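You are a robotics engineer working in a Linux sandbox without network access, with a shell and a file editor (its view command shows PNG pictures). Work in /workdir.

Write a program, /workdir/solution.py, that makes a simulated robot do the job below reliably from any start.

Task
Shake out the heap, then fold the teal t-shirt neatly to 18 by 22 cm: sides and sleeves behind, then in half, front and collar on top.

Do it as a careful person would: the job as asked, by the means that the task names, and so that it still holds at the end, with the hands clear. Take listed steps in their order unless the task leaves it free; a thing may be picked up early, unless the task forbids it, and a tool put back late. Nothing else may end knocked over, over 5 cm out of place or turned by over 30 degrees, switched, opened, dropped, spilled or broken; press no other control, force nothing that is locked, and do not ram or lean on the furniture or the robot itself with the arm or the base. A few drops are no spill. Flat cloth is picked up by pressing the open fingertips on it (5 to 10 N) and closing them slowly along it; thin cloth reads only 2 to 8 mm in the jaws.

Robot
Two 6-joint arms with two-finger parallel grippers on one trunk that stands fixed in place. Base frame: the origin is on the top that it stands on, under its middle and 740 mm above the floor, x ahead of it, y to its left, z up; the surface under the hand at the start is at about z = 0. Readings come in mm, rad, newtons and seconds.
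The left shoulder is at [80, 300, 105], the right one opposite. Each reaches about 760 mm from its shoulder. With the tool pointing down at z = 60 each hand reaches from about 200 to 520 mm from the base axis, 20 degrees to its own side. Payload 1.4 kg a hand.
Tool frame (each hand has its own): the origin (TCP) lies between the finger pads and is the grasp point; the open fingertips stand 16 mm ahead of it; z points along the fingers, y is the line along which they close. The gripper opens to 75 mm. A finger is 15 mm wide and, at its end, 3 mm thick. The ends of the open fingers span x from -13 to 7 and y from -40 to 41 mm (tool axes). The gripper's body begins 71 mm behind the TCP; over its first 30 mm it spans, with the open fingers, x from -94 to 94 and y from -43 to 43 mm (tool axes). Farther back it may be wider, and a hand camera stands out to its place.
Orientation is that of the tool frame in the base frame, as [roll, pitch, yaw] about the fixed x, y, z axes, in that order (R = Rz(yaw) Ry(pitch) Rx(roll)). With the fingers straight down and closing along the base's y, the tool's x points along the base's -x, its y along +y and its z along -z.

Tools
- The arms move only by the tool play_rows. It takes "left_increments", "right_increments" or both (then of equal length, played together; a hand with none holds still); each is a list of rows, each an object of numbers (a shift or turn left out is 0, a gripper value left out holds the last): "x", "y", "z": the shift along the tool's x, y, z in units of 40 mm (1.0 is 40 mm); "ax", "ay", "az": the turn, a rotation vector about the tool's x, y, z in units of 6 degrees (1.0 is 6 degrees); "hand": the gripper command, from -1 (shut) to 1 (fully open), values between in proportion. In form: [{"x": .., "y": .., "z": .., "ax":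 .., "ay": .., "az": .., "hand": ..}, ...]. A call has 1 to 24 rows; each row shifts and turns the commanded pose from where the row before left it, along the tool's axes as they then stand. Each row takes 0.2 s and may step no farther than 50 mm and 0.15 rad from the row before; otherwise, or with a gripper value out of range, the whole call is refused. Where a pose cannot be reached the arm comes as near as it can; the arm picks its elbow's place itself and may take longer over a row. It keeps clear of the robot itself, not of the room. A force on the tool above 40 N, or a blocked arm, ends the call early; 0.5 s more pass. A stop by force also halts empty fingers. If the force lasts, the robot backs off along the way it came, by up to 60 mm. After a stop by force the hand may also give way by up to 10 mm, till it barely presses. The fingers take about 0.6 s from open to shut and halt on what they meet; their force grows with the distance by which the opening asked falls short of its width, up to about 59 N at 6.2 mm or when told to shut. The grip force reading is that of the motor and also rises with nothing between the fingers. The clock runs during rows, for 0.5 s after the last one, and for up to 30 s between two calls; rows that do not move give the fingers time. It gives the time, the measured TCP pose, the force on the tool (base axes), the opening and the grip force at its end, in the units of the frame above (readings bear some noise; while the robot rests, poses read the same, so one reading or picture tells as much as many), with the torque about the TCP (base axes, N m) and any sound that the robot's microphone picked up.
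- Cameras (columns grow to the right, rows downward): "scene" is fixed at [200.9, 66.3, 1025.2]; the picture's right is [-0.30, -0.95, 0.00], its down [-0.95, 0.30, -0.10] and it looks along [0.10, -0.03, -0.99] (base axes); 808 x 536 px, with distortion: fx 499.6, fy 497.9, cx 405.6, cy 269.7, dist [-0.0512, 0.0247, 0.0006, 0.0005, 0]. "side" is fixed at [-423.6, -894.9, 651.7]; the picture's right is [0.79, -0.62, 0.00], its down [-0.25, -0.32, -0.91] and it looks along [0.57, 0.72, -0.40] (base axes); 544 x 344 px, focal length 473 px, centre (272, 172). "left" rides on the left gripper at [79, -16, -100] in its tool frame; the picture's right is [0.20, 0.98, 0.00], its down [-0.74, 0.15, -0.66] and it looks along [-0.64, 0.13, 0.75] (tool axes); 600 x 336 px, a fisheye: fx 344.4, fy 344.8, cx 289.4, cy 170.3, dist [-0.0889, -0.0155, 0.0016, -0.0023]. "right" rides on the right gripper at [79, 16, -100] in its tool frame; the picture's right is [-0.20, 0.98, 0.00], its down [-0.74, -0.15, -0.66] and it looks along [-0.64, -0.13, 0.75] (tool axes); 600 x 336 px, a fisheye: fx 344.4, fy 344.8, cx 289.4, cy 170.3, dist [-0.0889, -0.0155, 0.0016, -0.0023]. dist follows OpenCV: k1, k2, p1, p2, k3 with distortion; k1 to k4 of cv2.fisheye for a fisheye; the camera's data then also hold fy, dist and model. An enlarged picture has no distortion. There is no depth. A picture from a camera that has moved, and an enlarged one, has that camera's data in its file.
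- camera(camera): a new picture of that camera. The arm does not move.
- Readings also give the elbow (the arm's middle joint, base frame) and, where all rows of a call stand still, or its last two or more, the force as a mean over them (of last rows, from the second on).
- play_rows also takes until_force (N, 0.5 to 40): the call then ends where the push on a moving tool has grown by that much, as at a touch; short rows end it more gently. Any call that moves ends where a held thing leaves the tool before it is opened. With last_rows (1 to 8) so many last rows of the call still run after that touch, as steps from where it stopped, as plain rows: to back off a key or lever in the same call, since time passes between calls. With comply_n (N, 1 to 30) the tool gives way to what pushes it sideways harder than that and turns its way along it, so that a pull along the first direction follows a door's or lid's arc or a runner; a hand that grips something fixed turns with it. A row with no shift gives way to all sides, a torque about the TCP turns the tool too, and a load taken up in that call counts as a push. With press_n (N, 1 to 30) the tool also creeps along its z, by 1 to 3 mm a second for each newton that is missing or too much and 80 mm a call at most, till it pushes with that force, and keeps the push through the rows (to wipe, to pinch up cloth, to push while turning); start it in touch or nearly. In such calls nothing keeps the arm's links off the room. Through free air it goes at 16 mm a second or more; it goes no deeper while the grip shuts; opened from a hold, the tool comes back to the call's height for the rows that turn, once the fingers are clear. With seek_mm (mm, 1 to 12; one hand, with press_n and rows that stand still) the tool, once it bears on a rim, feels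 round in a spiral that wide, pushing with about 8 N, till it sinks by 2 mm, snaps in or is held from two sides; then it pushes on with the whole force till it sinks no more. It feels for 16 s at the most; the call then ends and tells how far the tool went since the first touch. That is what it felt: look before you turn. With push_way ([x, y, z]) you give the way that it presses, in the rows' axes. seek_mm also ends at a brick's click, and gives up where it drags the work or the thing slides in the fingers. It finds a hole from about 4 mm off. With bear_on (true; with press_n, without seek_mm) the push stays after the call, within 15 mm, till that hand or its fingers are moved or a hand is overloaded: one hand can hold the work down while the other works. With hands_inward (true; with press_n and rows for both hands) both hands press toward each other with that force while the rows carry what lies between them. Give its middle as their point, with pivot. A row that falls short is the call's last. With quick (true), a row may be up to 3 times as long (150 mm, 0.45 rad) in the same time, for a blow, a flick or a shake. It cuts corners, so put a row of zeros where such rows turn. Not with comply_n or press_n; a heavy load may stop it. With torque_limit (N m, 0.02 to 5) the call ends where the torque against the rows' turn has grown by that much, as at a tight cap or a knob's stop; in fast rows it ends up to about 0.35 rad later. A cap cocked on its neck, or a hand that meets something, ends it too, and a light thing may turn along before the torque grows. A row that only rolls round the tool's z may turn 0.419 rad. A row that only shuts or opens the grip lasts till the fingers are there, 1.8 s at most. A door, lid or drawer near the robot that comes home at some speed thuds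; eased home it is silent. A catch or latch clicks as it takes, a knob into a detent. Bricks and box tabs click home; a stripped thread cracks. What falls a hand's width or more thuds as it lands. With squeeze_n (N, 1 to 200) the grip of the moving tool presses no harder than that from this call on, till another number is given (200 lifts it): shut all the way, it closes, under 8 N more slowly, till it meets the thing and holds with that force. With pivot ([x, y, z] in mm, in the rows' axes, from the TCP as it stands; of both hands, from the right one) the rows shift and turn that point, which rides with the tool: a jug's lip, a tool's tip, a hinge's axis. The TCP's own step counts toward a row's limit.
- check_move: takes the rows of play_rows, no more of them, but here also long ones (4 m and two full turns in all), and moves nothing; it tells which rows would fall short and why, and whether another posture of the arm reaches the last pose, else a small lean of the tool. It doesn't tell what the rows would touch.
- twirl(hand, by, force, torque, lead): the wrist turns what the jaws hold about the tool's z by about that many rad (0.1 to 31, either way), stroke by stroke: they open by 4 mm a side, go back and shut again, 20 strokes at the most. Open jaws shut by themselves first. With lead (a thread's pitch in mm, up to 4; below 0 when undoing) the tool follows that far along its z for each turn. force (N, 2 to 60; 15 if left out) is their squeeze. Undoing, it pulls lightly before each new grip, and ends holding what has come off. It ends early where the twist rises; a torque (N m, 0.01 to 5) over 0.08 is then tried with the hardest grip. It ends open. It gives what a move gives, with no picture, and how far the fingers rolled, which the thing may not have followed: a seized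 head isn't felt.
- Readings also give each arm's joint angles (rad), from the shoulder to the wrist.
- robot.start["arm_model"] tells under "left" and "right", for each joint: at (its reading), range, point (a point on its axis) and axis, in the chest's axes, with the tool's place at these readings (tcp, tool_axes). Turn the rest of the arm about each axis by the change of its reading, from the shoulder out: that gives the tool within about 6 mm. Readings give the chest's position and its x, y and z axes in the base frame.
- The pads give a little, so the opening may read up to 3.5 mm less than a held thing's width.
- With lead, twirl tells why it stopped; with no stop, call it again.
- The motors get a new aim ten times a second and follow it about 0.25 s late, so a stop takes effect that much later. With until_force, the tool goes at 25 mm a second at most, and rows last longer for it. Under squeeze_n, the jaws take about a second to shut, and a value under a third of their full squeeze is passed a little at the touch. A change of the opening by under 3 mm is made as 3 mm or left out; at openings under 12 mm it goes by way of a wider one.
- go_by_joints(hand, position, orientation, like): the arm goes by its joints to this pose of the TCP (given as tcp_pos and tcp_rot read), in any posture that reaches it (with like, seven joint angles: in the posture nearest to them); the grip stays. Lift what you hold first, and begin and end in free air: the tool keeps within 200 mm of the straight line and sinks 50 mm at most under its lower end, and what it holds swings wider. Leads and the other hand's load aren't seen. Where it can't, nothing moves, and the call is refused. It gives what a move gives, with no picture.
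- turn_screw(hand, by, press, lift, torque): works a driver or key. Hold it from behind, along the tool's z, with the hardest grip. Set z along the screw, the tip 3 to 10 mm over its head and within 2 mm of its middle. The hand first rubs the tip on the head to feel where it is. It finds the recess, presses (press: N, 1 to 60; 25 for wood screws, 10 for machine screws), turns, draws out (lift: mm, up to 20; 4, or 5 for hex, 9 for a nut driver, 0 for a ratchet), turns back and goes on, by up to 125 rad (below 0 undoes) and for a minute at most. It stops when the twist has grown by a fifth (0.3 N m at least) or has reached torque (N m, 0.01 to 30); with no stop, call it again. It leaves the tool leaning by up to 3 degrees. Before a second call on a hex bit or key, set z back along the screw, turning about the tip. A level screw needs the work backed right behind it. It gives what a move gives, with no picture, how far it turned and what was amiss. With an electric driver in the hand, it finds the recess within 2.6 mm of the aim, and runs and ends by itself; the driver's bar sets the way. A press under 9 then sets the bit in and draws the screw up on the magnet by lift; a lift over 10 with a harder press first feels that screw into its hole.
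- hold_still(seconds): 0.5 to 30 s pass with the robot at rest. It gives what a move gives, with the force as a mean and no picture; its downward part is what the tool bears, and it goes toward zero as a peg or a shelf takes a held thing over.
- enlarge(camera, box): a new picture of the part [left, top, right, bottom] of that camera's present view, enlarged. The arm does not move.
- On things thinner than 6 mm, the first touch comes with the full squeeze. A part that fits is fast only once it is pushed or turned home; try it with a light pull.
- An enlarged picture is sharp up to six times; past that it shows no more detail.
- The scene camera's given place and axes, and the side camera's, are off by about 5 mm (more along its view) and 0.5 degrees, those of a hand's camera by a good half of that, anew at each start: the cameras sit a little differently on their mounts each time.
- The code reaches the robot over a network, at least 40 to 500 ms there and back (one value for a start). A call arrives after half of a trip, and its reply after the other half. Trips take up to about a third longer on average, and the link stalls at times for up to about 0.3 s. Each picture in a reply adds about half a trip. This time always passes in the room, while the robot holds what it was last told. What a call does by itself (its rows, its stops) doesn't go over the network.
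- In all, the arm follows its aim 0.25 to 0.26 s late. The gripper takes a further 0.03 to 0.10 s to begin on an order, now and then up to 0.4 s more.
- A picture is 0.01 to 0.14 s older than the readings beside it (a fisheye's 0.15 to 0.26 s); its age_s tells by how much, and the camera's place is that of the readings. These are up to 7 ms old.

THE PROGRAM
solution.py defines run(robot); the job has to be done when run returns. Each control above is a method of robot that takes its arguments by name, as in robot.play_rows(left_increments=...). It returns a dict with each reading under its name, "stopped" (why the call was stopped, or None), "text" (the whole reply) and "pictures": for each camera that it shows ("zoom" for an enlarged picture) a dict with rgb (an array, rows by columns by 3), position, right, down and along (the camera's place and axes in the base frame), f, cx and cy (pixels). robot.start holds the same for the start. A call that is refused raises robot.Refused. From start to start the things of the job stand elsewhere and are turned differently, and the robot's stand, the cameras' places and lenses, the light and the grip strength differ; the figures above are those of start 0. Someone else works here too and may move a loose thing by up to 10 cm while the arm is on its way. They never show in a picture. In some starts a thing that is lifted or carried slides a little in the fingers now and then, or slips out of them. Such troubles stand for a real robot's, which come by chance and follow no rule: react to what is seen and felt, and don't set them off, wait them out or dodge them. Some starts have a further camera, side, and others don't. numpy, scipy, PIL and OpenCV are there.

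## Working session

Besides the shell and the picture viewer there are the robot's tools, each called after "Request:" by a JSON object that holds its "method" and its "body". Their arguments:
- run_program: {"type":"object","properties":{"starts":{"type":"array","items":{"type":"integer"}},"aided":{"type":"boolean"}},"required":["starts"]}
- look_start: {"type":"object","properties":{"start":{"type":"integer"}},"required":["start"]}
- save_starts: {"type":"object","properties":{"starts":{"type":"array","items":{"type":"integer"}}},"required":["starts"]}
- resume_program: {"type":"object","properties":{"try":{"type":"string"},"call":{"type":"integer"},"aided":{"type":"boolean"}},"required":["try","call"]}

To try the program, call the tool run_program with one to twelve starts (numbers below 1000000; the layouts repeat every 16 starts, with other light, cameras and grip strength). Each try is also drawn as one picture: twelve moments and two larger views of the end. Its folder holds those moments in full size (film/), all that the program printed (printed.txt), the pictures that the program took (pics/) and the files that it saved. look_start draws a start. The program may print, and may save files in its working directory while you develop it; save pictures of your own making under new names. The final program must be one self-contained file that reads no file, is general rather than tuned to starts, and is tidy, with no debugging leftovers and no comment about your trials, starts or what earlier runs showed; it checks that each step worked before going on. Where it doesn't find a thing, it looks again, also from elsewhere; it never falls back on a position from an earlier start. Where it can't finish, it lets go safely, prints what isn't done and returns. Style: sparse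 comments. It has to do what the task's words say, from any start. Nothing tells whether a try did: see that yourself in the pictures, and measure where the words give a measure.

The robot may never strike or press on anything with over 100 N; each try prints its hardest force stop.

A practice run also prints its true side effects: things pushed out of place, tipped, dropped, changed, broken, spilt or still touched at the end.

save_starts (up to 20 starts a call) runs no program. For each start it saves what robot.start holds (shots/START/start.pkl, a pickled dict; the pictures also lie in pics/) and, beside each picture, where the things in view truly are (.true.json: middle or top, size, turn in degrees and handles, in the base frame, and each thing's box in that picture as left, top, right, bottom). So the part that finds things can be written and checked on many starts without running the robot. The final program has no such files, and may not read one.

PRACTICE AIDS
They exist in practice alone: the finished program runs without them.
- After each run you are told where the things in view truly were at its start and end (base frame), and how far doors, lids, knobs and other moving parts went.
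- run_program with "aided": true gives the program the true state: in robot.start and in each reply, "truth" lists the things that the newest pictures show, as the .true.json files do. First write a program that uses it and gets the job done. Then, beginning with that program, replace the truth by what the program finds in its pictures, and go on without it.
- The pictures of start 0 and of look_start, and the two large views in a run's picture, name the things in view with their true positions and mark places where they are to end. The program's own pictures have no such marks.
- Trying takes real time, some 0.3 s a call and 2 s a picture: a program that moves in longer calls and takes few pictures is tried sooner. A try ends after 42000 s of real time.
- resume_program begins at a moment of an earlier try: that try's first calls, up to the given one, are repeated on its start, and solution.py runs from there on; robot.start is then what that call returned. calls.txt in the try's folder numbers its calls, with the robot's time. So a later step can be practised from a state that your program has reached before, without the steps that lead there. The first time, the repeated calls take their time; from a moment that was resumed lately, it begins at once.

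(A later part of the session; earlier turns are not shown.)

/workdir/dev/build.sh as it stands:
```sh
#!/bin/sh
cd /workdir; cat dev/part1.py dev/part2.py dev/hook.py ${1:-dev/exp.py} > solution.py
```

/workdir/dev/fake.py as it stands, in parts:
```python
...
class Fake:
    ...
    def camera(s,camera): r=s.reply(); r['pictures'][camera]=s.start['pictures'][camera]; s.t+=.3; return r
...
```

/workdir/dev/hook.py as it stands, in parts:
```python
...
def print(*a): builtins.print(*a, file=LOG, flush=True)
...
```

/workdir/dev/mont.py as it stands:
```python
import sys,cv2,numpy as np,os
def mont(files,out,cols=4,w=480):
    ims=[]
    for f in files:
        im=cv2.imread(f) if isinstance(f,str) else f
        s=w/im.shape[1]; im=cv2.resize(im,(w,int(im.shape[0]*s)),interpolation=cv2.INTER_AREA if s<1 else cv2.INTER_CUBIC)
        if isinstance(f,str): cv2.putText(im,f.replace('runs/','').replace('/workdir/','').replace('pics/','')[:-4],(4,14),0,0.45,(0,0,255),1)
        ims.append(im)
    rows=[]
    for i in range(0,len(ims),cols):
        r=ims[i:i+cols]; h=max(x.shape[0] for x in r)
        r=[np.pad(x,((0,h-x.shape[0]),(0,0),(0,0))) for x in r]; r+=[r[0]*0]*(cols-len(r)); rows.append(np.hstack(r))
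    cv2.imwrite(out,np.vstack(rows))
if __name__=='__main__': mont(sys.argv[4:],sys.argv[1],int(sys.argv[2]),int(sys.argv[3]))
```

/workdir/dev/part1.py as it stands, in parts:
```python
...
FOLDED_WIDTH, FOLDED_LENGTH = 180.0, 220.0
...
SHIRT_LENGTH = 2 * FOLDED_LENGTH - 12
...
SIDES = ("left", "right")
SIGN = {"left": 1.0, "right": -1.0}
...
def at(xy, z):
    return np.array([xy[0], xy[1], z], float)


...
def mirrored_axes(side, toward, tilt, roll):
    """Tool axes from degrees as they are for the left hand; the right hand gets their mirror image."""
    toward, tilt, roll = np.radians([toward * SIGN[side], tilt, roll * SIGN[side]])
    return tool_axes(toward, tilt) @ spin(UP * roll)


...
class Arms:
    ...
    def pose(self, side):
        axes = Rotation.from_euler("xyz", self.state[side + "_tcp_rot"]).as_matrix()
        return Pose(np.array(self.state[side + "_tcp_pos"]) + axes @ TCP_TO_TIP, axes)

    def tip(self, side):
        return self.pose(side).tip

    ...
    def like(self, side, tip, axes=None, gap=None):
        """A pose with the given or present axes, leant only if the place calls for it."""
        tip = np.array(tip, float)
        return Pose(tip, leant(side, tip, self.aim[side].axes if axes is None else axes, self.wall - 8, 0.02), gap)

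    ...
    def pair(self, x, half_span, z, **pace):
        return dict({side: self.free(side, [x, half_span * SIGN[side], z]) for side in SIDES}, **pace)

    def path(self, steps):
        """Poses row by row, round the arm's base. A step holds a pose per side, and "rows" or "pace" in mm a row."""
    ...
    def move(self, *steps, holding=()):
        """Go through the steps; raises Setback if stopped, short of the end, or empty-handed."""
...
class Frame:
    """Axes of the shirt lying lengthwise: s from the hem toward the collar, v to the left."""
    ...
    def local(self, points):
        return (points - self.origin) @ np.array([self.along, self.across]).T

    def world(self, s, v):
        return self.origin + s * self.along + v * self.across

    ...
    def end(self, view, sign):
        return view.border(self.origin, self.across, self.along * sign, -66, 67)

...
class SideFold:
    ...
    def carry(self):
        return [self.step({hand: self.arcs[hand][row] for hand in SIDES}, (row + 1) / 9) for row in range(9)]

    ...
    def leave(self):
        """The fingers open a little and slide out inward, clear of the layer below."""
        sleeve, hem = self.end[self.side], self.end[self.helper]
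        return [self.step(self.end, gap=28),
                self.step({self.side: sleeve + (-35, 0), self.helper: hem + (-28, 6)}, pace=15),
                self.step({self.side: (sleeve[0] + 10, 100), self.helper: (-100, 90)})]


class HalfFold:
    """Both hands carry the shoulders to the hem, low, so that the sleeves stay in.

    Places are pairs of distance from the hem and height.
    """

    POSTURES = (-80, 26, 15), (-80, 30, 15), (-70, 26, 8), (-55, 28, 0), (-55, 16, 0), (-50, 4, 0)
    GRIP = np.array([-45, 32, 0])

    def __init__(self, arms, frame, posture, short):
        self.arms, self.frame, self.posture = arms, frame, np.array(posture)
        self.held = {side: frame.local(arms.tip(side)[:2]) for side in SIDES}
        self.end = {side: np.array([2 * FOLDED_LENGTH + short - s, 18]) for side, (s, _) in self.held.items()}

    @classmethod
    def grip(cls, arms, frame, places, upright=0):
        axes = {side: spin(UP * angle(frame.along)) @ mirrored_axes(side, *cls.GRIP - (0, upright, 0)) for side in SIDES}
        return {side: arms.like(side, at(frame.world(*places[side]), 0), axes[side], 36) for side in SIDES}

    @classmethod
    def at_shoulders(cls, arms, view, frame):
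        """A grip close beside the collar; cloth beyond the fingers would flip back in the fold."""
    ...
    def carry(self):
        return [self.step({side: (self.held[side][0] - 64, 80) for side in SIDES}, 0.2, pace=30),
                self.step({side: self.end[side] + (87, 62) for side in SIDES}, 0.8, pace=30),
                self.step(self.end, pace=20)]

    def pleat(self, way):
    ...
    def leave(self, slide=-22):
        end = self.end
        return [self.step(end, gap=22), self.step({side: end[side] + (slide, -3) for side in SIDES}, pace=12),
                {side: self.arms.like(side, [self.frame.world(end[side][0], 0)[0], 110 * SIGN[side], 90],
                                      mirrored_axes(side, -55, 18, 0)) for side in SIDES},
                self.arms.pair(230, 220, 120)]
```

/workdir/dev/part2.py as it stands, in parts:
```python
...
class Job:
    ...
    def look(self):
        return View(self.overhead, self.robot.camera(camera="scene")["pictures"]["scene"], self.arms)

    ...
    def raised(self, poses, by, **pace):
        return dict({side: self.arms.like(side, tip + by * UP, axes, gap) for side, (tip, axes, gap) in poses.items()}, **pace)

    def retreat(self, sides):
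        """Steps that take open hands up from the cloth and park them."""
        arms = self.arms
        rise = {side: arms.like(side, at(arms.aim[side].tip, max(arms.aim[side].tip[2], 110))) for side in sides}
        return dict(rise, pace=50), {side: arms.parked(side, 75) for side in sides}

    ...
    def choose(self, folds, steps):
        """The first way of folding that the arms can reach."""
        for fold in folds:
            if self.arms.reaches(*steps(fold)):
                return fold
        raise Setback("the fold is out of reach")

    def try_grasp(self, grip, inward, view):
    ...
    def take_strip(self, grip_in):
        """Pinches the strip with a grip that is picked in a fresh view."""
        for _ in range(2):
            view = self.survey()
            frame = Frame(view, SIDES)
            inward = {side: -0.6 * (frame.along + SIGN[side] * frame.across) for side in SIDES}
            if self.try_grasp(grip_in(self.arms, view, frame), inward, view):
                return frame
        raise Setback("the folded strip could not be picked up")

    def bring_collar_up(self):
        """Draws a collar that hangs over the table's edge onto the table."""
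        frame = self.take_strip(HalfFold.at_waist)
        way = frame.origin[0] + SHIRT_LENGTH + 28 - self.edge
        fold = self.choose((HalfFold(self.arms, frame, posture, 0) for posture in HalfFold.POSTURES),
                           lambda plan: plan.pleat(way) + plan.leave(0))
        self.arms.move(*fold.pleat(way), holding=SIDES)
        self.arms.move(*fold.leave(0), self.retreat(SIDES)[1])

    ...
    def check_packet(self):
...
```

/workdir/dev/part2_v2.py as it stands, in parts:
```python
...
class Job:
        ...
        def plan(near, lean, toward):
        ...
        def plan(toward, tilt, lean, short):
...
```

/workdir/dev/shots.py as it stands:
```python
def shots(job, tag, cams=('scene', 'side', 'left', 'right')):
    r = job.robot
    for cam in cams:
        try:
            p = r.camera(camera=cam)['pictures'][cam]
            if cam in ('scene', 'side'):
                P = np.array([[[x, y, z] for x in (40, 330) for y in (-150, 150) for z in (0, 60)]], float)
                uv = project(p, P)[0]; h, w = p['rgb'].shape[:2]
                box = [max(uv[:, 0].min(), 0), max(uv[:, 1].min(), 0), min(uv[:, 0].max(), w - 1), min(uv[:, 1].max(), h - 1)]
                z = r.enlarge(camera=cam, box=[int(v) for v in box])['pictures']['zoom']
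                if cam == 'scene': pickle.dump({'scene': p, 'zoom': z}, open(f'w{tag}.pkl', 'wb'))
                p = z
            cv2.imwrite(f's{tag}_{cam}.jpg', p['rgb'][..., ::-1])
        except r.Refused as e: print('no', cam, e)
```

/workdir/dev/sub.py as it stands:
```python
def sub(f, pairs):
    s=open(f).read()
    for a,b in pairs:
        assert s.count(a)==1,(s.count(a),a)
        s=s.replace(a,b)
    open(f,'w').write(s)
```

```bash
cd /workdir; cut -c1-240 runs/035_start137/log.txt | grep -v "^left_\|^right_\|^chest"; tail -14 runs/035_start137/calls.txt| tr '\n' ';'; cd runs/035_start137; python3 ../../dev/mont.py ../../dev/m.png 4 450 ../034_start137/s1_scene.jpg ../034_start137/z03*.jpg s1_scene.jpg z03*.jpg; grep -h "joint angles" ../034_start137/log.txt
```

```text
began 18:04:28 /workdir/runs/035_start137
#1    v01_take_strip area 73485 print 0 open 0.5 top 62.0 [[71, -50, 17], [73, -5, 17], [396, 53, 26], [372, -13, 26], [487, 20, 2]]
frame [ 67.93 -26.32] [1.   0.06] 431.08200852639914
   side left [84. 85. 85. 87. 87. 89. 89. 89. 88. 88. 87. 87. 89. 90. 91. 92. 92.]
   side right [82. 80. 84. 87. 87. 89. 89. 89. 90. 90. 89. 88. 89. 89. 86. 80. 72.]
    pinch left [477.44  73.23] closing 48 fingers [ 0.4  -0.35 -0.85]
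    pinch right [477.16 -57.02] closing 138 fingers [ 0.35  0.4  -0.85]
#3 [129.7|8] grasp l [475  79  59] e[-2  5 -1] F[-3  2 -1] o35.7 f0 t0 | r [480 -61  67] e[ 2 -3  7] F[-4 -2 -1] o36.1 f0 t1
#5 [131.1|21] grasp l [479  72   0] e[3 3 7] F[0 0 1] o35.7 f0 t1 | r [486 -51  11] e[11  2 18] F[0 0 4] o36.1 f0 t0
#6 [132.5|48] grasp l [484  67  -3] e[ 9 -3 17] F[-1  1  5] o1.5 f52 t1 | r [484 -48  12] e[ 9  5 19] F[0 0 3] o2.3 f52 t1
#7 [133.9|74] experiment l [511  69  18] e[-2  1  0] F[-3  2 -2] o1.5 f53 t0 | r [514 -43  26] e[1 4 8] F[-4 -2 -1] o2.3 f52 t1
#8    v02_experiment area 72960 print 0 open 0.5 top 49.0 [[105, -45, 17], [104, 0, 17], [433, 54, 27], [407, -11, 25], [523, 23, 2]]
frame [ 98.9  -25.52] [1.   0.06] 440.42290015466
   side left [86. 86. 86. 87. 87. 88. 89. 89. 88. 87. 87. 87. 87. 90. 91. 89.]
   side right [78. 84. 86. 87. 88. 88. 90. 90. 90. 89. 89. 87. 88. 89. 88. 82.]
   halffold ((-70, 26, 8), -10) {'left': array([417.67,  68.37]), 'right': array([412.95, -43.5 ])}
#9 [138.7|182] experiment l [107  42  22] e[ 0 -1  4] F[-1  0  1] o1.5 f52 t7 | r [125 -57  29] e[ 6 11 11] F[0 0 0] o2.3 f52 t-7
    l {'x': 0.0, 'y': -0.0, 'z': 0.0, 'ax': -0.0, 'ay': 0.0, 'az': 0.0, 'hand': -0.41}
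    l {'x': 0.07, 'y': -0.27, 'z': -0.04, 'ax': -0.0, 'ay': -0.05, 'az': -0.0}
    l {'x': 0.07, 'y': -0.27, 'z': -0.04, 'ax': 0.0, 'ay': -0.05, 'az': 0.0}
    l {'x': -0.05, 'y': 0.71, 'z': -1.1, 'ax': -0.02, 'ay': 1.72, 'az': -1.26}
    l {'x': 0.05, 'y': 0.72, 'z': -1.08, 'ax': -0.0, 'ay': 1.68, 'az': -1.52}
    l {'x': 0.05, 'y': 1.31, 'z': -0.3, 'ax': -0.5, 'ay': 1.0, 'az': -1.41}
    l {'x': -0.12, 'y': 1.33, 'z': -0.23, 'ax': -0.28, 'ay': 1.02, 'az': -1.79}
    l {'x': -0.35, 'y': 1.31, 'z': -0.21, 'ax': 0.03, 'ay': 1.01, 'az': -1.67}
    l {'x': 0.18, 'y': 1.21, 'z': -0.28, 'ax': -0.04, 'ay': -0.28, 'az': -2.54, 'hand': 1.0}
    l {'x': -0.16, 'y': 1.21, 'z': -0.27, 'ax': -0.11, 'ay': -0.29, 'az': -2.37, 'hand': 1.0}
    l {'x': -0.47, 'y': 1.13, 'z': -0.25, 'ax': -0.15, 'ay': -0.29, 'az': -1.98, 'hand': 1.0}
    l {'x': -0.7, 'y': 1.02, 'z': -0.22, 'ax': -0.16, 'ay': -0.29, 'az': -1.55, 'hand': 1.0}
    r {'x': -0.0, 'y': -0.0, 'z': -0.0, 'ax': 0.0, 'ay': 0.0, 'az': -0.0, 'hand': -0.41}
    r {'x': 0.1, 'y': 0.25, 'z': -0.05, 'ax': 0.0, 'ay': 0.0, 'az': 0.0}
    r {'x': 0.1, 'y': 0.25, 'z': -0.05, 'ax': -0.0, 'ay': -0.0, 'az': -0.0}
    r {'x': -0.12, 'y': -0.52, 'z': -0.96, 'ax': -0.08, 'ay': 0.99, 'az': 1.32}
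    r {'x': -0.09, 'y': -0.5, 'z': -0.98, 'ax': -0.09, 'ay': 0.95, 'az': 1.44}
    r {'x': 0.07, 'y': -1.28, 'z': -0.31, 'ax': 0.49, 'ay': 1.0, 'az': 1.41}
    r {'x': -0.09, 'y': -1.3, 'z': -0.24, 'ax': 0.28, 'ay': 1.02, 'az': 1.78}
    r {'x': -0.31, 'y': -1.29, 'z': -0.21, 'ax': -0.02, 'ay': 1.0, 'az': 1.69}
    r {'x': 0.18, 'y': -1.21, 'z': -0.28, 'ax': 0.04, 'ay': -0.28, 'az': 2.54, 'hand': 1.0}
    r {'x': -0.16, 'y': -1.21, 'z': -0.27, 'ax': 0.11, 'ay': -0.29, 'az': 2.37, 'hand': 1.0}
    r {'x': -0.47, 'y': -1.13, 'z': -0.25, 'ax': 0.15, 'ay': -0.29, 'az': 1.98, 'hand': 1.0}
    r {'x': -0.7, 'y': -1.02, 'z': -0.22, 'ax': 0.16, 'ay': -0.29, 'az': 1.55, 'hand': 1.0}
#11 [146.8|324] experiment l [288 412 166] e[-2  2  1] F[-2 -2 -2] o74.9 f0 t1 | r [ 288 -409  164] e[-2  1 -1] F[-3  2 -2] o74.9 f0 t0
clock: 146.8
left joints allow a turn about the tool's z of: [2.094, -2.094]
right joints allow a turn about the tool's z of: [2.094, -2.094]
#12    v03_check_packet area 37231 print 5337 open 0.26 top 42.0 [[85, -43, 13], [76, -6, 14], [204, 51, 11], [201, -16, 5], [70, -13, 20]]
folded 193.84783935546875 216.66148376464844 0.9317522822907507 5274 68.8839603971781
72 127.6 s camera;73 127.8 s enlarge;74 129.7 s play_rows;75 129.8 s camera;76 131.1 s play_rows;77 132.5 s play_rows;78 133.9 s play_rows;79 134.1 s camera;80 138.7 s play_rows;81 138.8 s camera;82 138.9 s enlarge;83 146.8 s play_rows;84 146.9 s camera;85 147.1 s enlarge;left_joint angles: [1.497, -0.415, 0.0, 2.592, 0.344, 1.847, 0.159]
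right_joint angles: [1.429, -0.387, 0.0, 2.515, 0.513, 1.791, 0.145]
left_joint angles: [1.67, -0.374, 0.0, 2.621, 0.325, 1.93, 0.297]
right_joint angles: [1.545, -0.384, 0.0, 2.527, 0.522, 1.838, 0.244]
left_joint angles: [1.318, -0.424, 0.0, 2.257, 1.044, 1.686, 0.333]
right_joint angles: [1.293, -0.426, 0.0, 2.227, 1.038, 1.674, 0.316]
left_joint angles: [0.442, -0.173, 0.0, 1.955, 1.368, 1.592, 0.01]
right_joint angles: [0.435, -0.159, 0.0, 1.916, 1.377, 1.562, 0.005]
```

View /workdir/dev/m.png

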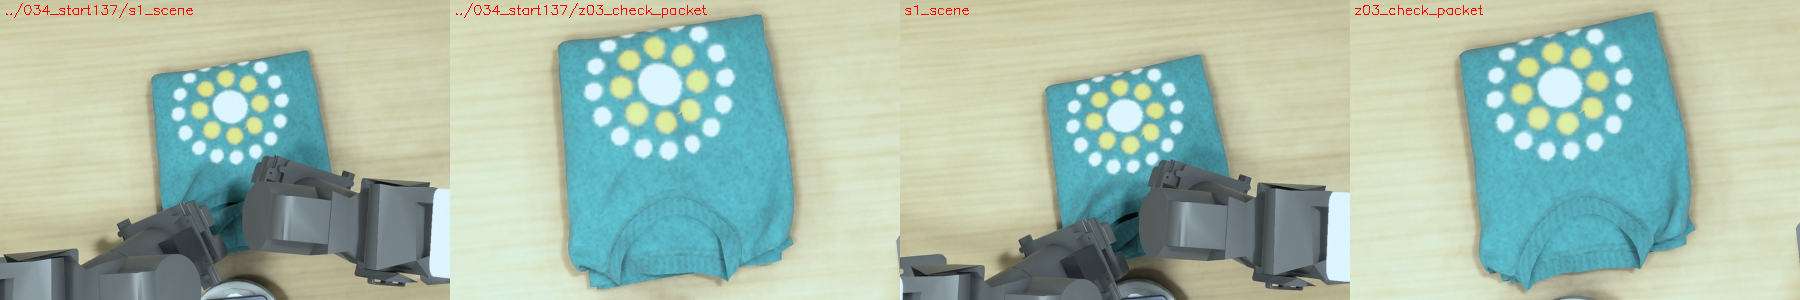

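```bash
cd /workdir; python3 - <<'EOF'
import sys; sys.path.insert(0,'dev')
from sub import sub
sub('dev/part1.py',[
("""    POSTURES = (-80, 26, 15), (-80, 30, 15), (-70, 26, 8), (-55, 28, 0), (-55, 16, 0), (-50, 4, 0)
    GRIP = np.array([-45, 32, 0])

    def __init__(self, arms, frame, posture, short):
        self.arms, self.frame, self.posture = arms, frame, np.array(posture)
        self.held = {side: frame.local(arms.tip(side)[:2]) for side in SIDES}
        self.end = {side: np.array([2 * FOLDED_LENGTH + short - s, 18]) for side, (s, _) in self.held.items()}
""",
"""    POSTURES = (-70, 26, 8), (-70, 28, 0), (-55, 28, 0), (-55, 16, 0), (-50, 4, 0)
    GRIP = np.array([-45, 32, 0])

    def __init__(self, arms, frame, stations, posture, short=0):
        self.arms, self.frame, self.posture = arms, frame, np.array(posture)
        self.held = {side: (s, frame.local(arms.tip(side)[:2])[1]) for side, s in stations.items()}
        self.end = {side: np.array([2 * FOLDED_LENGTH + short - s, 18]) for side, s in stations.items()}
"""),
("""        return [self.step({side: (self.held[side][0] - 64, 80) for side in SIDES}, 0.2, pace=30),
                self.step({side: self.end[side] + (87, 62) for side in SIDES}, 0.8, pace=30),
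                self.step(self.end, pace=20)]
""",
"""        return [self.step({side: self.end[side] + (87, 62) for side in SIDES}, 0.8, pace=30), self.step(self.end, pace=20)]
"""),
("""        end = self.end
        return [self.step(end, gap=22), self.step({side: end[side] + (slide, -3) for side in SIDES}, pace=12),
                {side: self.arms.like(side, [self.frame.world(end[side][0], 0)[0], 110 * SIGN[side], 90],
                                      mirrored_axes(side, -55, 18, 0)) for side in SIDES},
                self.arms.pair(230, 220, 120)]
""",
"""        \"\"\"The fingers open a little, stroke the cloth's end flat and rise clear of it.\"\"\"
        slid = self.step({side: self.end[side] + (slide, -3) for side in SIDES}, pace=12)
        clear = {side: self.arms.like(side, slid[side].tip + [0, 18 * SIGN[side], 70], mirrored_axes(side, -60, 22, 0))
                 for side in SIDES}
        return [self.step(self.end, gap=22), slid, dict(clear, pace=24)]
"""),
])
sub('dev/part2.py',[
("""            if self.try_grasp(grip_in(self.arms, view, frame), inward, view):
                return frame
""","""            grip = grip_in(self.arms, view, frame)
            if self.try_grasp(grip, inward, view):
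                return frame, {side: frame.local(pose.tip[:2])[0] for side, pose in grip.items()}
"""),
("""        frame = self.take_strip(HalfFold.at_waist)
        way = frame.origin[0] + SHIRT_LENGTH + 28 - self.edge
        fold = self.choose((HalfFold(self.arms, frame, posture, 0) for posture in HalfFold.POSTURES),
""","""        frame, stations = self.take_strip(HalfFold.at_waist)
        way = frame.origin[0] + SHIRT_LENGTH + 28 - self.edge
        fold = self.choose((HalfFold(self.arms, frame, stations, posture) for posture in HalfFold.POSTURES),
"""),
])
EOF
cat dev/shots.py > dev/exp_leave3.py; cat >> dev/exp_leave3.py <<'EOF'
def hem(job, tag):
    r = job.robot.camera(camera='scene'); t = [t for t in r['truth'] if 'shirt' in t['name']][0]
    print('   HEM', tag, np.array(t['own_corners'] + [t['neck']]).astype(int).tolist())
def experiment(robot):
    job = Job(robot); arms = job.arms
    frame, stations = job.take_strip(HalfFold.at_shoulders); hem(job, 'pinched')
    way = 15
    arms.move(dict({side: arms.like(side, at(arms.tip(side)[:2] + way * frame.along, 18)) for side in SIDES}, pace=14), holding=SIDES); hem(job, 'drawn')
    arms.move(job.raised(arms.aim, 62, pace=20), holding=SIDES); hem(job, 'raised'); shots(job, '0', ('side',))
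    frame = Frame(job.look(), SIDES)
    fold = job.choose((HalfFold(arms, frame, stations, posture, short) for short in (-10, 2, 14, 26) for posture in HalfFold.POSTURES),
                       lambda plan: plan.carry() + plan.leave() + [arms.pair(230, 220, 120)])
    for s, share in ((320, .2), (250, .4), (180, .6)):
        arms.move(fold.step({k: (s, 80) for k in SIDES}, share, pace=30)); hem(job, s); shots(job, f'0_{400-s:03d}', ('side',))
    for step in fold.carry():
        arms.move(step); hem(job, 'carry')
    shots(job, '1', ('scene', 'side'))
    arms.move(*fold.leave()); hem(job, 'left'); shots(job, '2', ('scene', 'side'))
    arms.move(arms.pair(230, 220, 120), job.retreat(SIDES)[1])
    job.check_packet()
EOF
sh dev/build.sh dev/exp_leave3.py
```

```text
(no output)
```

Request:
{"method": "resume_program", "body": {"try": "032_start137", "call": 71, "aided": true}}

```text
start 137: the program ran to its end; ended at 156 s after 46 calls; force stops 0; side effects: none; picture: runs/036_start137/film.png
truly, at the start (base frame, mm): teal t-shirt middle [236.0, -255.0, 32.0], its own corners (two of the hem, then the upper outer ends) [[204.0, -273.0, 2.0], [231.0, -219.0, 1.0], [235.0, -159.0, 1.0], [265.0, -311.0, 1.0]], the middle of its top edge [258.0, -236.0, 61.0], 19% lying open; black diamond middle [260.0, -567.0, 17.0], turned -106.0 degrees; beige diamond middle [185.0, -567.0, 8.0], turned -68.0 degrees; gold diamond middle [260.0, -652.0, 13.0], turned -64.0 degrees; beige diamond middle [110.0, -567.0, 8.0], turned -94.0 degrees; black diamond middle [185.0, -652.0, 17.0], turned -111.0 degrees
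truly, at the end (base frame, mm): teal t-shirt middle [180.0, -15.0, 15.0], its own corners (two of the hem, then the upper outer ends) [[82.0, -53.0, 13.0], [77.0, -8.0, 13.0], [196.0, 46.0, 10.0], [198.0, -13.0, 7.0]], the middle of its top edge [72.0, -9.0, 16.0], 25% lying open; black diamond middle [260.0, -567.0, 17.0], turned -106.0 degrees; beige diamond middle [185.0, -567.0, 8.0], turned -68.0 degrees; beige diamond middle [110.0, -567.0, 8.0], turned -94.0 degrees; gold diamond middle [260.0, -652.0, 13.0], turned -64.0 degrees; black diamond middle [185.0, -652.0, 17.0], turned -111.0 degrees; beige diamond middle [110.0, -652.0, 8.0], turned -70.0 degrees
```

```bash
cd /workdir; cut -c1-260 runs/036_start137/log.txt; cd runs/036_start137; python3 ../../dev/mont.py ../../dev/m.png 5 380 s0_side.jpg s0_*0_side.jpg s1_side.jpg s2_side.jpg s1_scene.jpg s2_scene.jpg z0*check*.jpg
```

```text
began 18:12:21 /workdir/runs/036_start137
#1    v01_take_strip area 73485 print 0 open 0.5 top 62.0 [[71, -50, 17], [73, -5, 17], [396, 53, 26], [372, -13, 26], [487, 20, 2]]
frame [ 67.94 -26.37] [1.   0.06] 431.06967859297833
   side left [84. 85. 85. 87. 87. 89. 89. 89. 88. 88. 87. 87. 89. 90. 91. 92. 92.]
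   side right [82. 80. 84. 87. 87. 89. 89. 89. 90. 90. 89. 88. 89. 89. 86. 79. 72.]
    pinch left [477.43  73.35] closing 48 fingers [ 0.4  -0.35 -0.85]
    pinch right [477.15 -56.9 ] closing 138 fingers [ 0.35  0.4  -0.85]
#3 [129.7|10] grasp l [476  80  60] e[-1  7  0] F[1 0 0] o35.7 f0 t0 | r [480 -60  67] e[ 3 -3  7] F[0 0 1] o36.1 f0 t1
#5 [131.1|23] grasp l [479  71   0] e[4 2 7] F[0 0 1] o35.7 f0 t1 | r [486 -50  12] e[11  2 19] F[0 0 2] o36.1 f0 t-0
#6 [132.3|52] grasp l [484  66  -2] e[ 9 -3 17] F[0 1 4] o1.5 f52 t1 | r [486 -48  12] e[11  5 19] F[1 0 3] o2.3 f52 t0
   HEM pinched [[80, -47, 17], [80, 0, 17], [410, 50, 26], [383, -15, 25], [496, 18, 5]]
#8 [133.9|126] experiment l [497  68  18] e[-2  2  0] F[-4  2 -2] o1.5 f53 t0 | r [502 -43  25] e[1 3 7] F[-3 -1 -1] o2.3 f52 t1
   HEM drawn [[92, -47, 17], [91, -2, 17], [419, 53, 27], [394, -13, 25], [511, 23, 9]]
#10 [135.5|229] experiment l [496  68  67] e[ -3   2 -13] F[-2  0 -2] o1.5 f52 t0 | r [502 -44  72] e[ 1  2 -8] F[-2  0 -2] o2.3 f52 t1
   HEM raised [[106, -46, 17], [104, -1, 17], [420, 50, 58], [401, -11, 30], [510, 23, 58]]
#14    v02_experiment area 74737 print 0 open 0.48 top 86.0 [[106, -46, 17], [104, -1, 17], [420, 50, 58], [401, -11, 31], [510, 23, 58]]
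frame [ 99.84 -26.17] [1.   0.07] 445.85569978945625
   side left [85. 85. 86. 87. 87. 88. 89. 90. 88. 89. 88. 89. 90. 88. 91. 96.]
   side right [79. 84. 87. 87. 87. 88. 88. 88. 89. 88. 88. 88. 91. 90. 88. 83.]
   halffold ((-70, 26, 8), -10) {'left': (np.float64(414.7303796810313), np.float64(68.27112660521334)), 'right': (np.float64(406.65135577640353), np.float64(-44.47542638331273))}
    ? arms apart (-2, 'row', 23, 'balls', 5, 5)
plan refused left hand would fall short: row 9 (row 9: the arm would meet the robot's body; short by 11.0 mm and 0.017 rad; another posture of the arm reaches the last pose)
   halffold ((-70, 28, 0), -10) {'left': (np.float64(414.7303796810313), np.float64(68.27112660521334)), 'right': (np.float64(406.65135577640353), np.float64(-44.47542638331273))}
    ? arms apart (-2, 'row', 23, 'balls', 5, 5)
plan refused left hand would fall short: row 9 (row 9: the arm would meet the robot's body; short by 6.0 mm and 0.0 rad; another posture of the arm reaches the last pose)
   halffold ((-55, 28, 0), -10) {'left': (np.float64(414.7303796810313), np.float64(68.27112660521334)), 'right': (np.float64(406.65135577640353), np.float64(-44.47542638331273))}
    ? arms apart (-2, 'row', 23, 'balls', 5, 5)
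#18 [137.8|386] experiment l [417  64  77] e[ 2  1 -3] F[ 4 -3  1] o1.5 f52 t-0 | r [428 -48  82] e[6 1 2] F[3 2 1] o2.3 f52 t1
   HEM 320 [[107, -46, 17], [105, -1, 17], [365, 47, 34], [391, -11, 16], [427, 18, 65]]
#22 [139.6|465] experiment l [348  58  80] e[3 0 0] F[ 3 -2  1] o1.5 f52 t0 | r [358 -51  82] e[6 3 2] F[3 2 1] o2.3 f52 t1
   HEM 250 [[107, -44, 17], [105, -1, 17], [335, 44, 13], [369, -10, 19], [357, 14, 66]]
#26 [141.4|577] experiment l [278  53  80] e[ 4 -1  0] F[ 2 -2  1] o1.5 f52 t0 | r [290 -53  86] e[8 6 6] F[2 1 0] o2.3 f52 t1
   HEM 180 [[108, -42, 17], [105, -1, 17], [297, 45, 9], [307, -10, 6], [286, 10, 65]]
#30 [143.1|663] experiment l [200  47  82] e[ 3 -1  2] F[ 1 -1  1] o1.5 f52 t0 | r [220 -56  87] e[7 7 7] F[1 2 1] o2.3 f52 t1
   HEM carry [[108, -43, 17], [105, -2, 17], [233, 45, 10], [240, -16, 5], [209, 6, 67]]
#32 [145.2|761] experiment l [112  43  21] e[2 0 3] F[ 1 -1  1] o1.5 f52 t0 | r [133 -58  29] e[ 7 11 11] F[2 1 2] o2.3 f52 t1
   HEM carry [[91, -47, 15], [80, -9, 15], [196, 48, 9], [202, -12, 8], [124, 1, 23]]
    ? arms apart (-2, 'row', 6, 'balls', 5, 5)
#38 [152.8|976] experiment l [88 65 81] e[ 0  5 -4] F[-1  1 -1] o21.7 f0 t0 | r [108 -84  87] e[4 4 2] F[ 0 -1 -2] o22.4 f0 t0
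   HEM left [[82, -53, 13], [77, -8, 13], [196, 46, 10], [198, -13, 7], [72, -9, 16]]
#44 [156.0|1002] experiment l [288 412 165] e[-2  2  0] F[-2 -2 -2] o74.9 f0 t1 | r [ 291 -408  165] e[1 2 0] F[ 0  0 -1] o74.5 f0 t0
#45    v03_check_packet area 37159 print 5541 open 0.25 top 42.0 [[82, -53, 13], [77, -8, 13], [196, 46, 10], [198, -13, 7], [72, -9, 16]]
folded 187.33102416992188 217.88876342773438 0.9428594304955544 5357 71.02112361825881
```

View /workdir/dev/m.png

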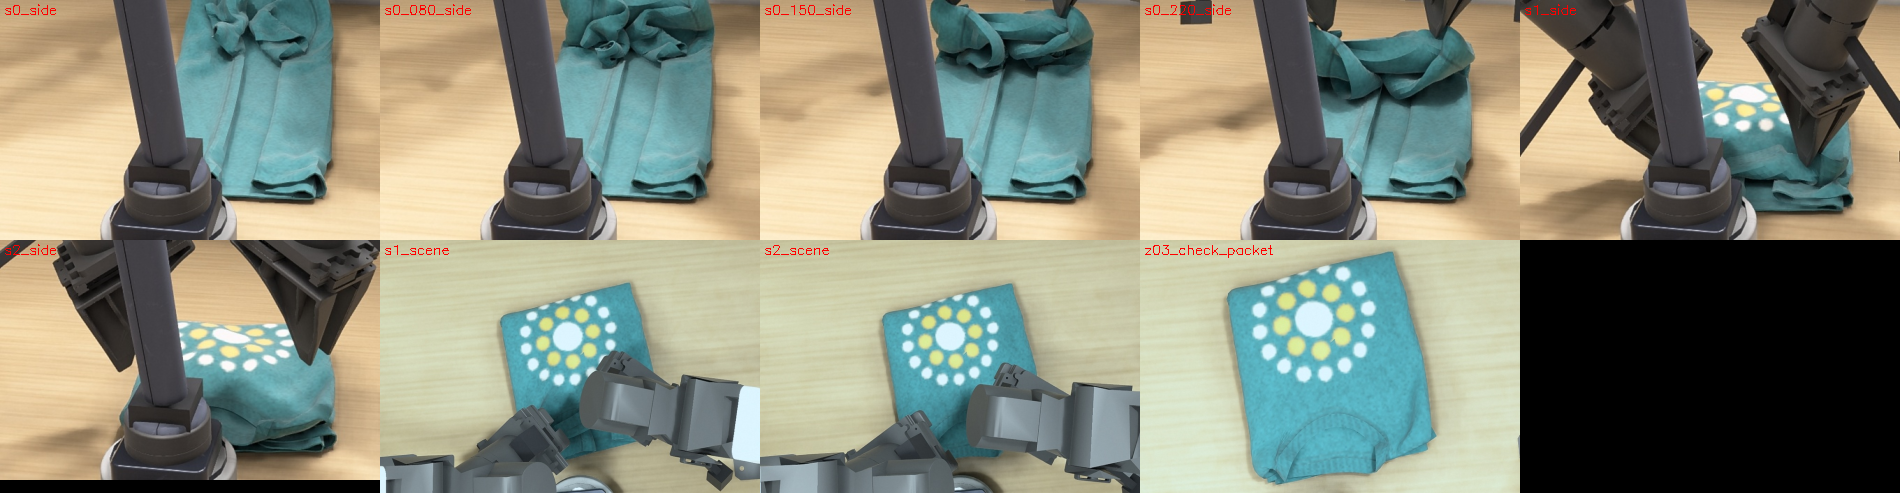

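```bash
cd /workdir; python3 - <<'EOF'
import re,glob
for d in sorted(glob.glob('runs/032_start1[23]*')):
    calls={int(l.split()[0]):float(l.split()[1]) for l in open(d+'/calls.txt') if l[0].isdigit()}
    out=[];prev=None
    for l in open(d+'/log.txt'):
        m=re.match(r'#(\d+) \[([\d.]+)\|(\d+)\] (\w+)',l)
        if m:
            n=int(m[1]); 
            if m[4] in('fold_side','fold_in_half','let_go','lay_by_hem','regrip') and n-1 in calls: out.append(f"{m[4][:1]+m[4][5:6]}{float(m[2])-calls[n-1]:.1f}")
    print(d[-3:],' '.join(out[:22]))
EOF
sed -n 1,12p runs/036_start137/calls.txt; tail -14 runs/036_start137/calls.txt; ls runs/036_start137/film; cat runs/036_start137/printed.txt | head
```

```text
128 lo2.1 rp2.5 lo2.8 ly4.4 ly1.2 ly3.3 fs2.7 fs4.0 fs2.7 fs3.9 fi1.7 fi4.7 fi3.9 lo2.1 lo2.0 rp2.4 lo3.0 ly4.1 ly1.3 ly3.9
129 lo2.0 rp2.4 lo2.9 ly4.2 ly1.0 ly3.5 fs2.6 fs8.3 fs2.5 fs3.7 fi1.5 fi4.5 fi3.4
130 lo1.8 rp1.9 lo2.5 lo1.8 lo1.9 rp2.1 lo2.5 lo1.8 rp1.9 lo2.3 lo1.9 rp2.1
131 lo1.7 rp2.3 lo2.9 ly4.0 ly1.2 ly3.5 fs2.6 fs3.8 fs2.6 fs3.7 fi1.3 fi4.6 fi7.9
132 lo2.0 rp2.4 lo2.9 ly4.0 ly1.0 ly3.5 fs2.8 fs3.7 fs2.6 fs3.7 fi1.5 fi4.6 fi8.1
133 lo1.6 lo1.8 rp2.1 lo2.5 ly3.8 ly0.9 ly2.1 lo2.4 lo2.1 rp2.1 lo2.5 ly3.8 ly1.0 ly3.0 fs2.4 fs3.4 fs2.5 fs3.7 fi1.2 fi4.2 fi7.8
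134 lo2.1 rp2.5 lo3.0 ly4.5 ly1.0 ly3.7 fs2.6 fs8.4 fs2.7 fs3.8 fi1.7 fi4.6 fi1.5 lo3.2 lo2.0 rp2.5 lo3.1 ly4.1 ly1.1 ly3.7
135 lo1.9 rp2.2 lo2.6 ly4.4 ly0.9 ly3.5 fs2.5 fs3.7 fs2.5 fs3.8 fi1.5 fi4.5 fi7.9
136 lo1.9 rp2.3 lo3.0 lo2.0 rp2.3 lo2.7 ly4.0 ly0.9 ly3.5 fs2.6 fs3.8 fs2.6 fs3.7 fi1.6 fi4.3 fi8.0
137 lo1.8 rp2.2 lo2.8 ly4.0 ly0.9 ly2.9 fs2.4 fs3.5 fs2.4 fs3.7 fi1.4 fi4.3 fi7.8 lo1.7 lo1.8 rp2.1 lo2.7 ly4.3 ly0.8 ly2.9 fs2.4 fs8.1
1 1.6 s play_rows
2 1.8 s camera
3 4.7 s play_rows
4 4.8 s camera
5 6.3 s play_rows
6 8.7 s play_rows
7 14.3 s play_rows
8 17.6 s play_rows
9 17.7 s camera
10 19.8 s play_rows
11 21.2 s play_rows
12 27.1 s play_rows
104 145.2 s camera
105 145.4 s camera
106 145.6 s enlarge
107 145.8 s camera
108 146.0 s enlarge
109 152.8 s play_rows
110 153.0 s camera
111 153.1 s camera
112 153.3 s enlarge
113 153.5 s camera
114 153.7 s enlarge
115 156.0 s play_rows
116 156.2 s camera
117 156.3 s enlarge
00_127s.png
01_128s.png
02_130s.png
03_134s.png
04_136s.png
05_138s.png
06_140s.png
07_143s.png
08_145s.png
09_153s.png
10_153s.png
11_156s.png
```

```bash
cd /workdir; for s in 128 129 131 132 133 134 135 136 137; do echo "== $s"; grep -E "sidefold|held crease" runs/032_start$s/log.txt | sed -e 's/from .*line/line/' | cut -c1-200 | head -4; grep -A3 -m1 "_take_strip" runs/032_start$s/log.txt | tail -3; done; python3 dev/top.py dev/m.png 5 $(for s in 128 129 131 132 133 134 135 136 137; do ls runs/032_start$s/v*take_strip.pkl | head -1; done) && python3 -c "
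import cv2; im=cv2.imread('/workdir/dev/m.png'); cv2.imwrite('/workdir/dev/m.png',cv2.resize(im,None,fx=.7,fy=.7,interpolation=cv2.INTER_AREA))"
```

```text
== 128
   sidefold 17 False [('left', 299, 193, 14), ('right', 45, 141, 41)]
   held crease [88. 89. 88. 89. 88. 89. 88. 87.] line [86, 86] draw False {'left': array([14.24, 25.  ]), 'right': array([41.61, 28.  ])}
   sidefold 17 False [('right', 305, 188, 30), ('left', 45, 140, 52)]
   held crease [87. 87. 88. 89. 91. 92. 95.] line [92, 93] draw False {'right': array([30.42, 25.  ]), 'left': array([52.79, 28.  ])}
frame [55.76 12.78] [ 1.   -0.08] 431.49796024345756
   side left [83. 84. 85. 87. 88. 89. 89. 90. 90. 90. 90. 91. 91. 92. 93. 94. 93.]
   side right [ 85.  84.  85.  86.  87.  87.  88.  89.  89.  89.  88.  88.  90.  98. 104. 104.  70.]
== 129
   sidefold 17 False [('left', 309, 167, 41), ('right', 45, 138, 44)]
   held crease [88. 91. 91. 91. 92. 92. 91. 90. 89. 88.] line [86, 86] draw False {'left': array([41.59, 25.  ]), 'right': array([44.32, 28.  ])}
   sidefold 17 False [('right', 310, 177, 37), ('left', 45, 136, 45)]
   held crease [86. 86. 85. 82. 83. 85. 87. 91. 93. 93. 67.] line [89, 86] draw False {'right': array([37.15, 25.  ]), 'left': array([45.68, 28.  ])}
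frame [68.86 -2.49] [1. 0.] 428.1550925013029
   side left [77. 79. 80. 82. 83. 84. 84. 85. 84. 84. 83. 85. 86. 87. 87. 85.]
   side right [87. 85. 83. 82. 79. 80. 82. 83. 85. 86. 85. 85. 87. 88. 88. 89.]
== 131
   sidefold 17 False [('left', 307, 176, 31), ('right', 45, 139, 43)]
   held crease [95. 95. 97. 97. 96. 96. 94. 93. 92. 60.] line [86, 86] draw False {'left': array([32., 25.]), 'right': array([43.45, 28.  ])}
   sidefold 17 False [('right', 310, 168, 49), ('left', 45, 141, 42)]
   held crease [90. 90. 90. 91. 92. 94. 95. 96. 97. 82.] line [91, 87] draw False {'right': array([49.74, 25.  ]), 'left': array([42.14, 28.  ])}
frame [60.    0.29] [ 1.   -0.01] 431.64871106948004
   side left [84. 86. 87. 88. 88. 88. 87. 87. 86. 87. 88. 89. 90. 91. 90. 90. 89.]
   side right [85. 86. 85. 86. 88. 90. 90. 90. 90. 89. 87. 90. 90. 90. 89. 85. 81.]
== 132
   sidefold 17 False [('left', 305, 185, 22), ('right', 45, 138, 44)]
   held crease [85. 86. 86. 87. 86. 86. 86. 85.] line [86, 86] draw False {'left': array([22.26, 25.  ]), 'right': array([44.24, 28.  ])}
   sidefold 17 False [('right', 309, 171, 50), ('left', 45, 139, 50)]
   held crease [79. 81. 82. 83. 83. 85. 84.] line [92, 90] draw False {'right': array([50.14, 25.  ]), 'left': array([50.59, 28.  ])}
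frame [73.75  5.14] [1. 0.] 434.2569752640072
   side left [80. 80. 81. 82. 82. 81. 81. 81. 81. 81. 81. 82. 83. 83. 82. 81. 78.]
   side right [79. 79. 80. 81. 81. 81. 82. 81. 81. 81. 80. 80. 81. 83. 83. 79. 77.]
== 133
   sidefold 17 False [('left', 302, 161, 47), ('right', 45, 133, 45)]
   held crease [72. 70. 67. 67. 67. 68. 69. 70. 70. 63.] line [86, 86] draw False {'left': array([47.99, 25.  ]), 'right': array([45.87, 28.  ])}
   sidefold 17 False [('right', 308, 178, 49), ('left', 45, 135, 47)]
   held crease [ 75.  91.  93.  97. 101.] line [96, 96] draw False {'right': array([49.95, 25.  ]), 'left': array([47.9, 28. ])}
frame [ 54.89 -22.14] [1.   0.05] 433.52707817870066
   side left [79. 78. 76. 76. 77. 78. 78. 79. 80. 80. 81. 82. 82. 83. 85. 85. 84.]
   side right [75. 77. 77. 78. 78. 76. 76. 77. 78. 79. 78. 81. 84. 87. 87. 86. 83.]
== 134
   sidefold 17 False [('left', 306, 181, 26), ('right', 45, 138, 44)]
   held crease [84. 84. 85. 84. 83. 83. 83.] line [86, 86] draw False {'left': array([26.98, 25.  ]), 'right': array([44.72, 28.  ])}
   sidefold 17 False [('right', 310, 181, 46), ('left', 45, 136, 48)]
   held crease [88. 86. 81. 83. 86. 89. 91. 94.] line [96, 92] draw False {'right': array([46.85, 25.  ]), 'left': array([48.12, 28.  ])}
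frame [66.34 -7.76] [ 1.   -0.02] 429.2835416384541
   side left [76. 78. 79. 81. 83. 85. 87. 88. 89. 89. 91. 90. 91. 90. 89. 88. 88.]
   side right [86. 84. 78. 80. 83. 83. 85. 86. 87. 89. 87. 89. 90. 93. 94. 94. 72.]
== 135
   sidefold 17 False [('left', 306, 216, -11), ('right', 45, 137, 45)]
   held crease [86. 86. 87. 87. 88. 87. 87. 88. 87.] line [86, 86] draw False {'left': array([-11.1,  25. ]), 'right': array([45.12, 28.  ])}
   sidefold 17 False [('right', 311, 175, 43), ('left', 45, 136, 49)]
   held crease [87. 85. 83. 82. 82. 82. 85. 86. 87. 89.] line [91, 95] draw False {'right': array([43.08, 25.  ]), 'left': array([49.05, 28.  ])}
frame [63.81  7.84] [ 1.   -0.02] 431.28156316811754
   side left [78. 79. 81. 82. 83. 83. 82. 82. 82. 82. 83. 82. 84. 84. 86. 87. 88.]
   side right [80. 80. 80. 77. 78. 79. 81. 81. 82. 83. 82. 83. 84. 85. 84. 82. 81.]
== 136
   sidefold 17 False [('left', 305, 163, 45), ('right', 45, 135, 47)]
   held crease [91. 93. 95. 96. 94.] line [86, 86] draw False {'left': array([45.34, 25.  ]), 'right': array([47.13, 28.  ])}
   sidefold 17 False [('right', 309, 184, 11), ('left', 45, 133, 35)]
   held crease [ 73.  71.  73.  76.  78. -29. -46.] line [80, 79] draw False {'right': array([11.95, 25.  ]), 'left': array([35.94, 28.  ])}
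frame [68.81 11.19] [1.   0.01] 430.94679404131637
   side left [88. 93. 82. 82. 83. 84. 83. 84. 85. 83. 82. 83. 85. 86. 87. 85. 84.]
   side right [83. 80. 81. 84. 85. 86. 87. 87. 86. 86. 84. 83. 85. 84. 85. 85. 85.]
== 137
   sidefold 17 False [('left', 301, 152, 57), ('right', 45, 139, 43)]
   held crease [80. 81. 81. 81. 80. 80. 80. 79. 77. 76. 82.] line [86, 86] draw False {'left': array([57.31, 25.  ]), 'right': array([43.5, 28. ])}
   sidefold 17 False [('right', 306, 191, 36), ('left', 45, 136, 48)]
   held crease [100.  99. 101. 101. 104. 105. 106. 107.] line [96, 96] draw False {'right': array([36.57, 25.  ]), 'left': array([48.64, 28.  ])}
frame [ 67.49 -26.42] [1.   0.06] 430.5263478840437
   side left [83. 85. 85. 87. 88. 88. 89. 90. 88. 88. 87. 88. 88. 89. 91. 92. 92.]
   side right [82. 79. 85. 86. 88. 88. 89. 90. 90. 90. 88. 88. 89. 89. 86. 79. 72.]
```

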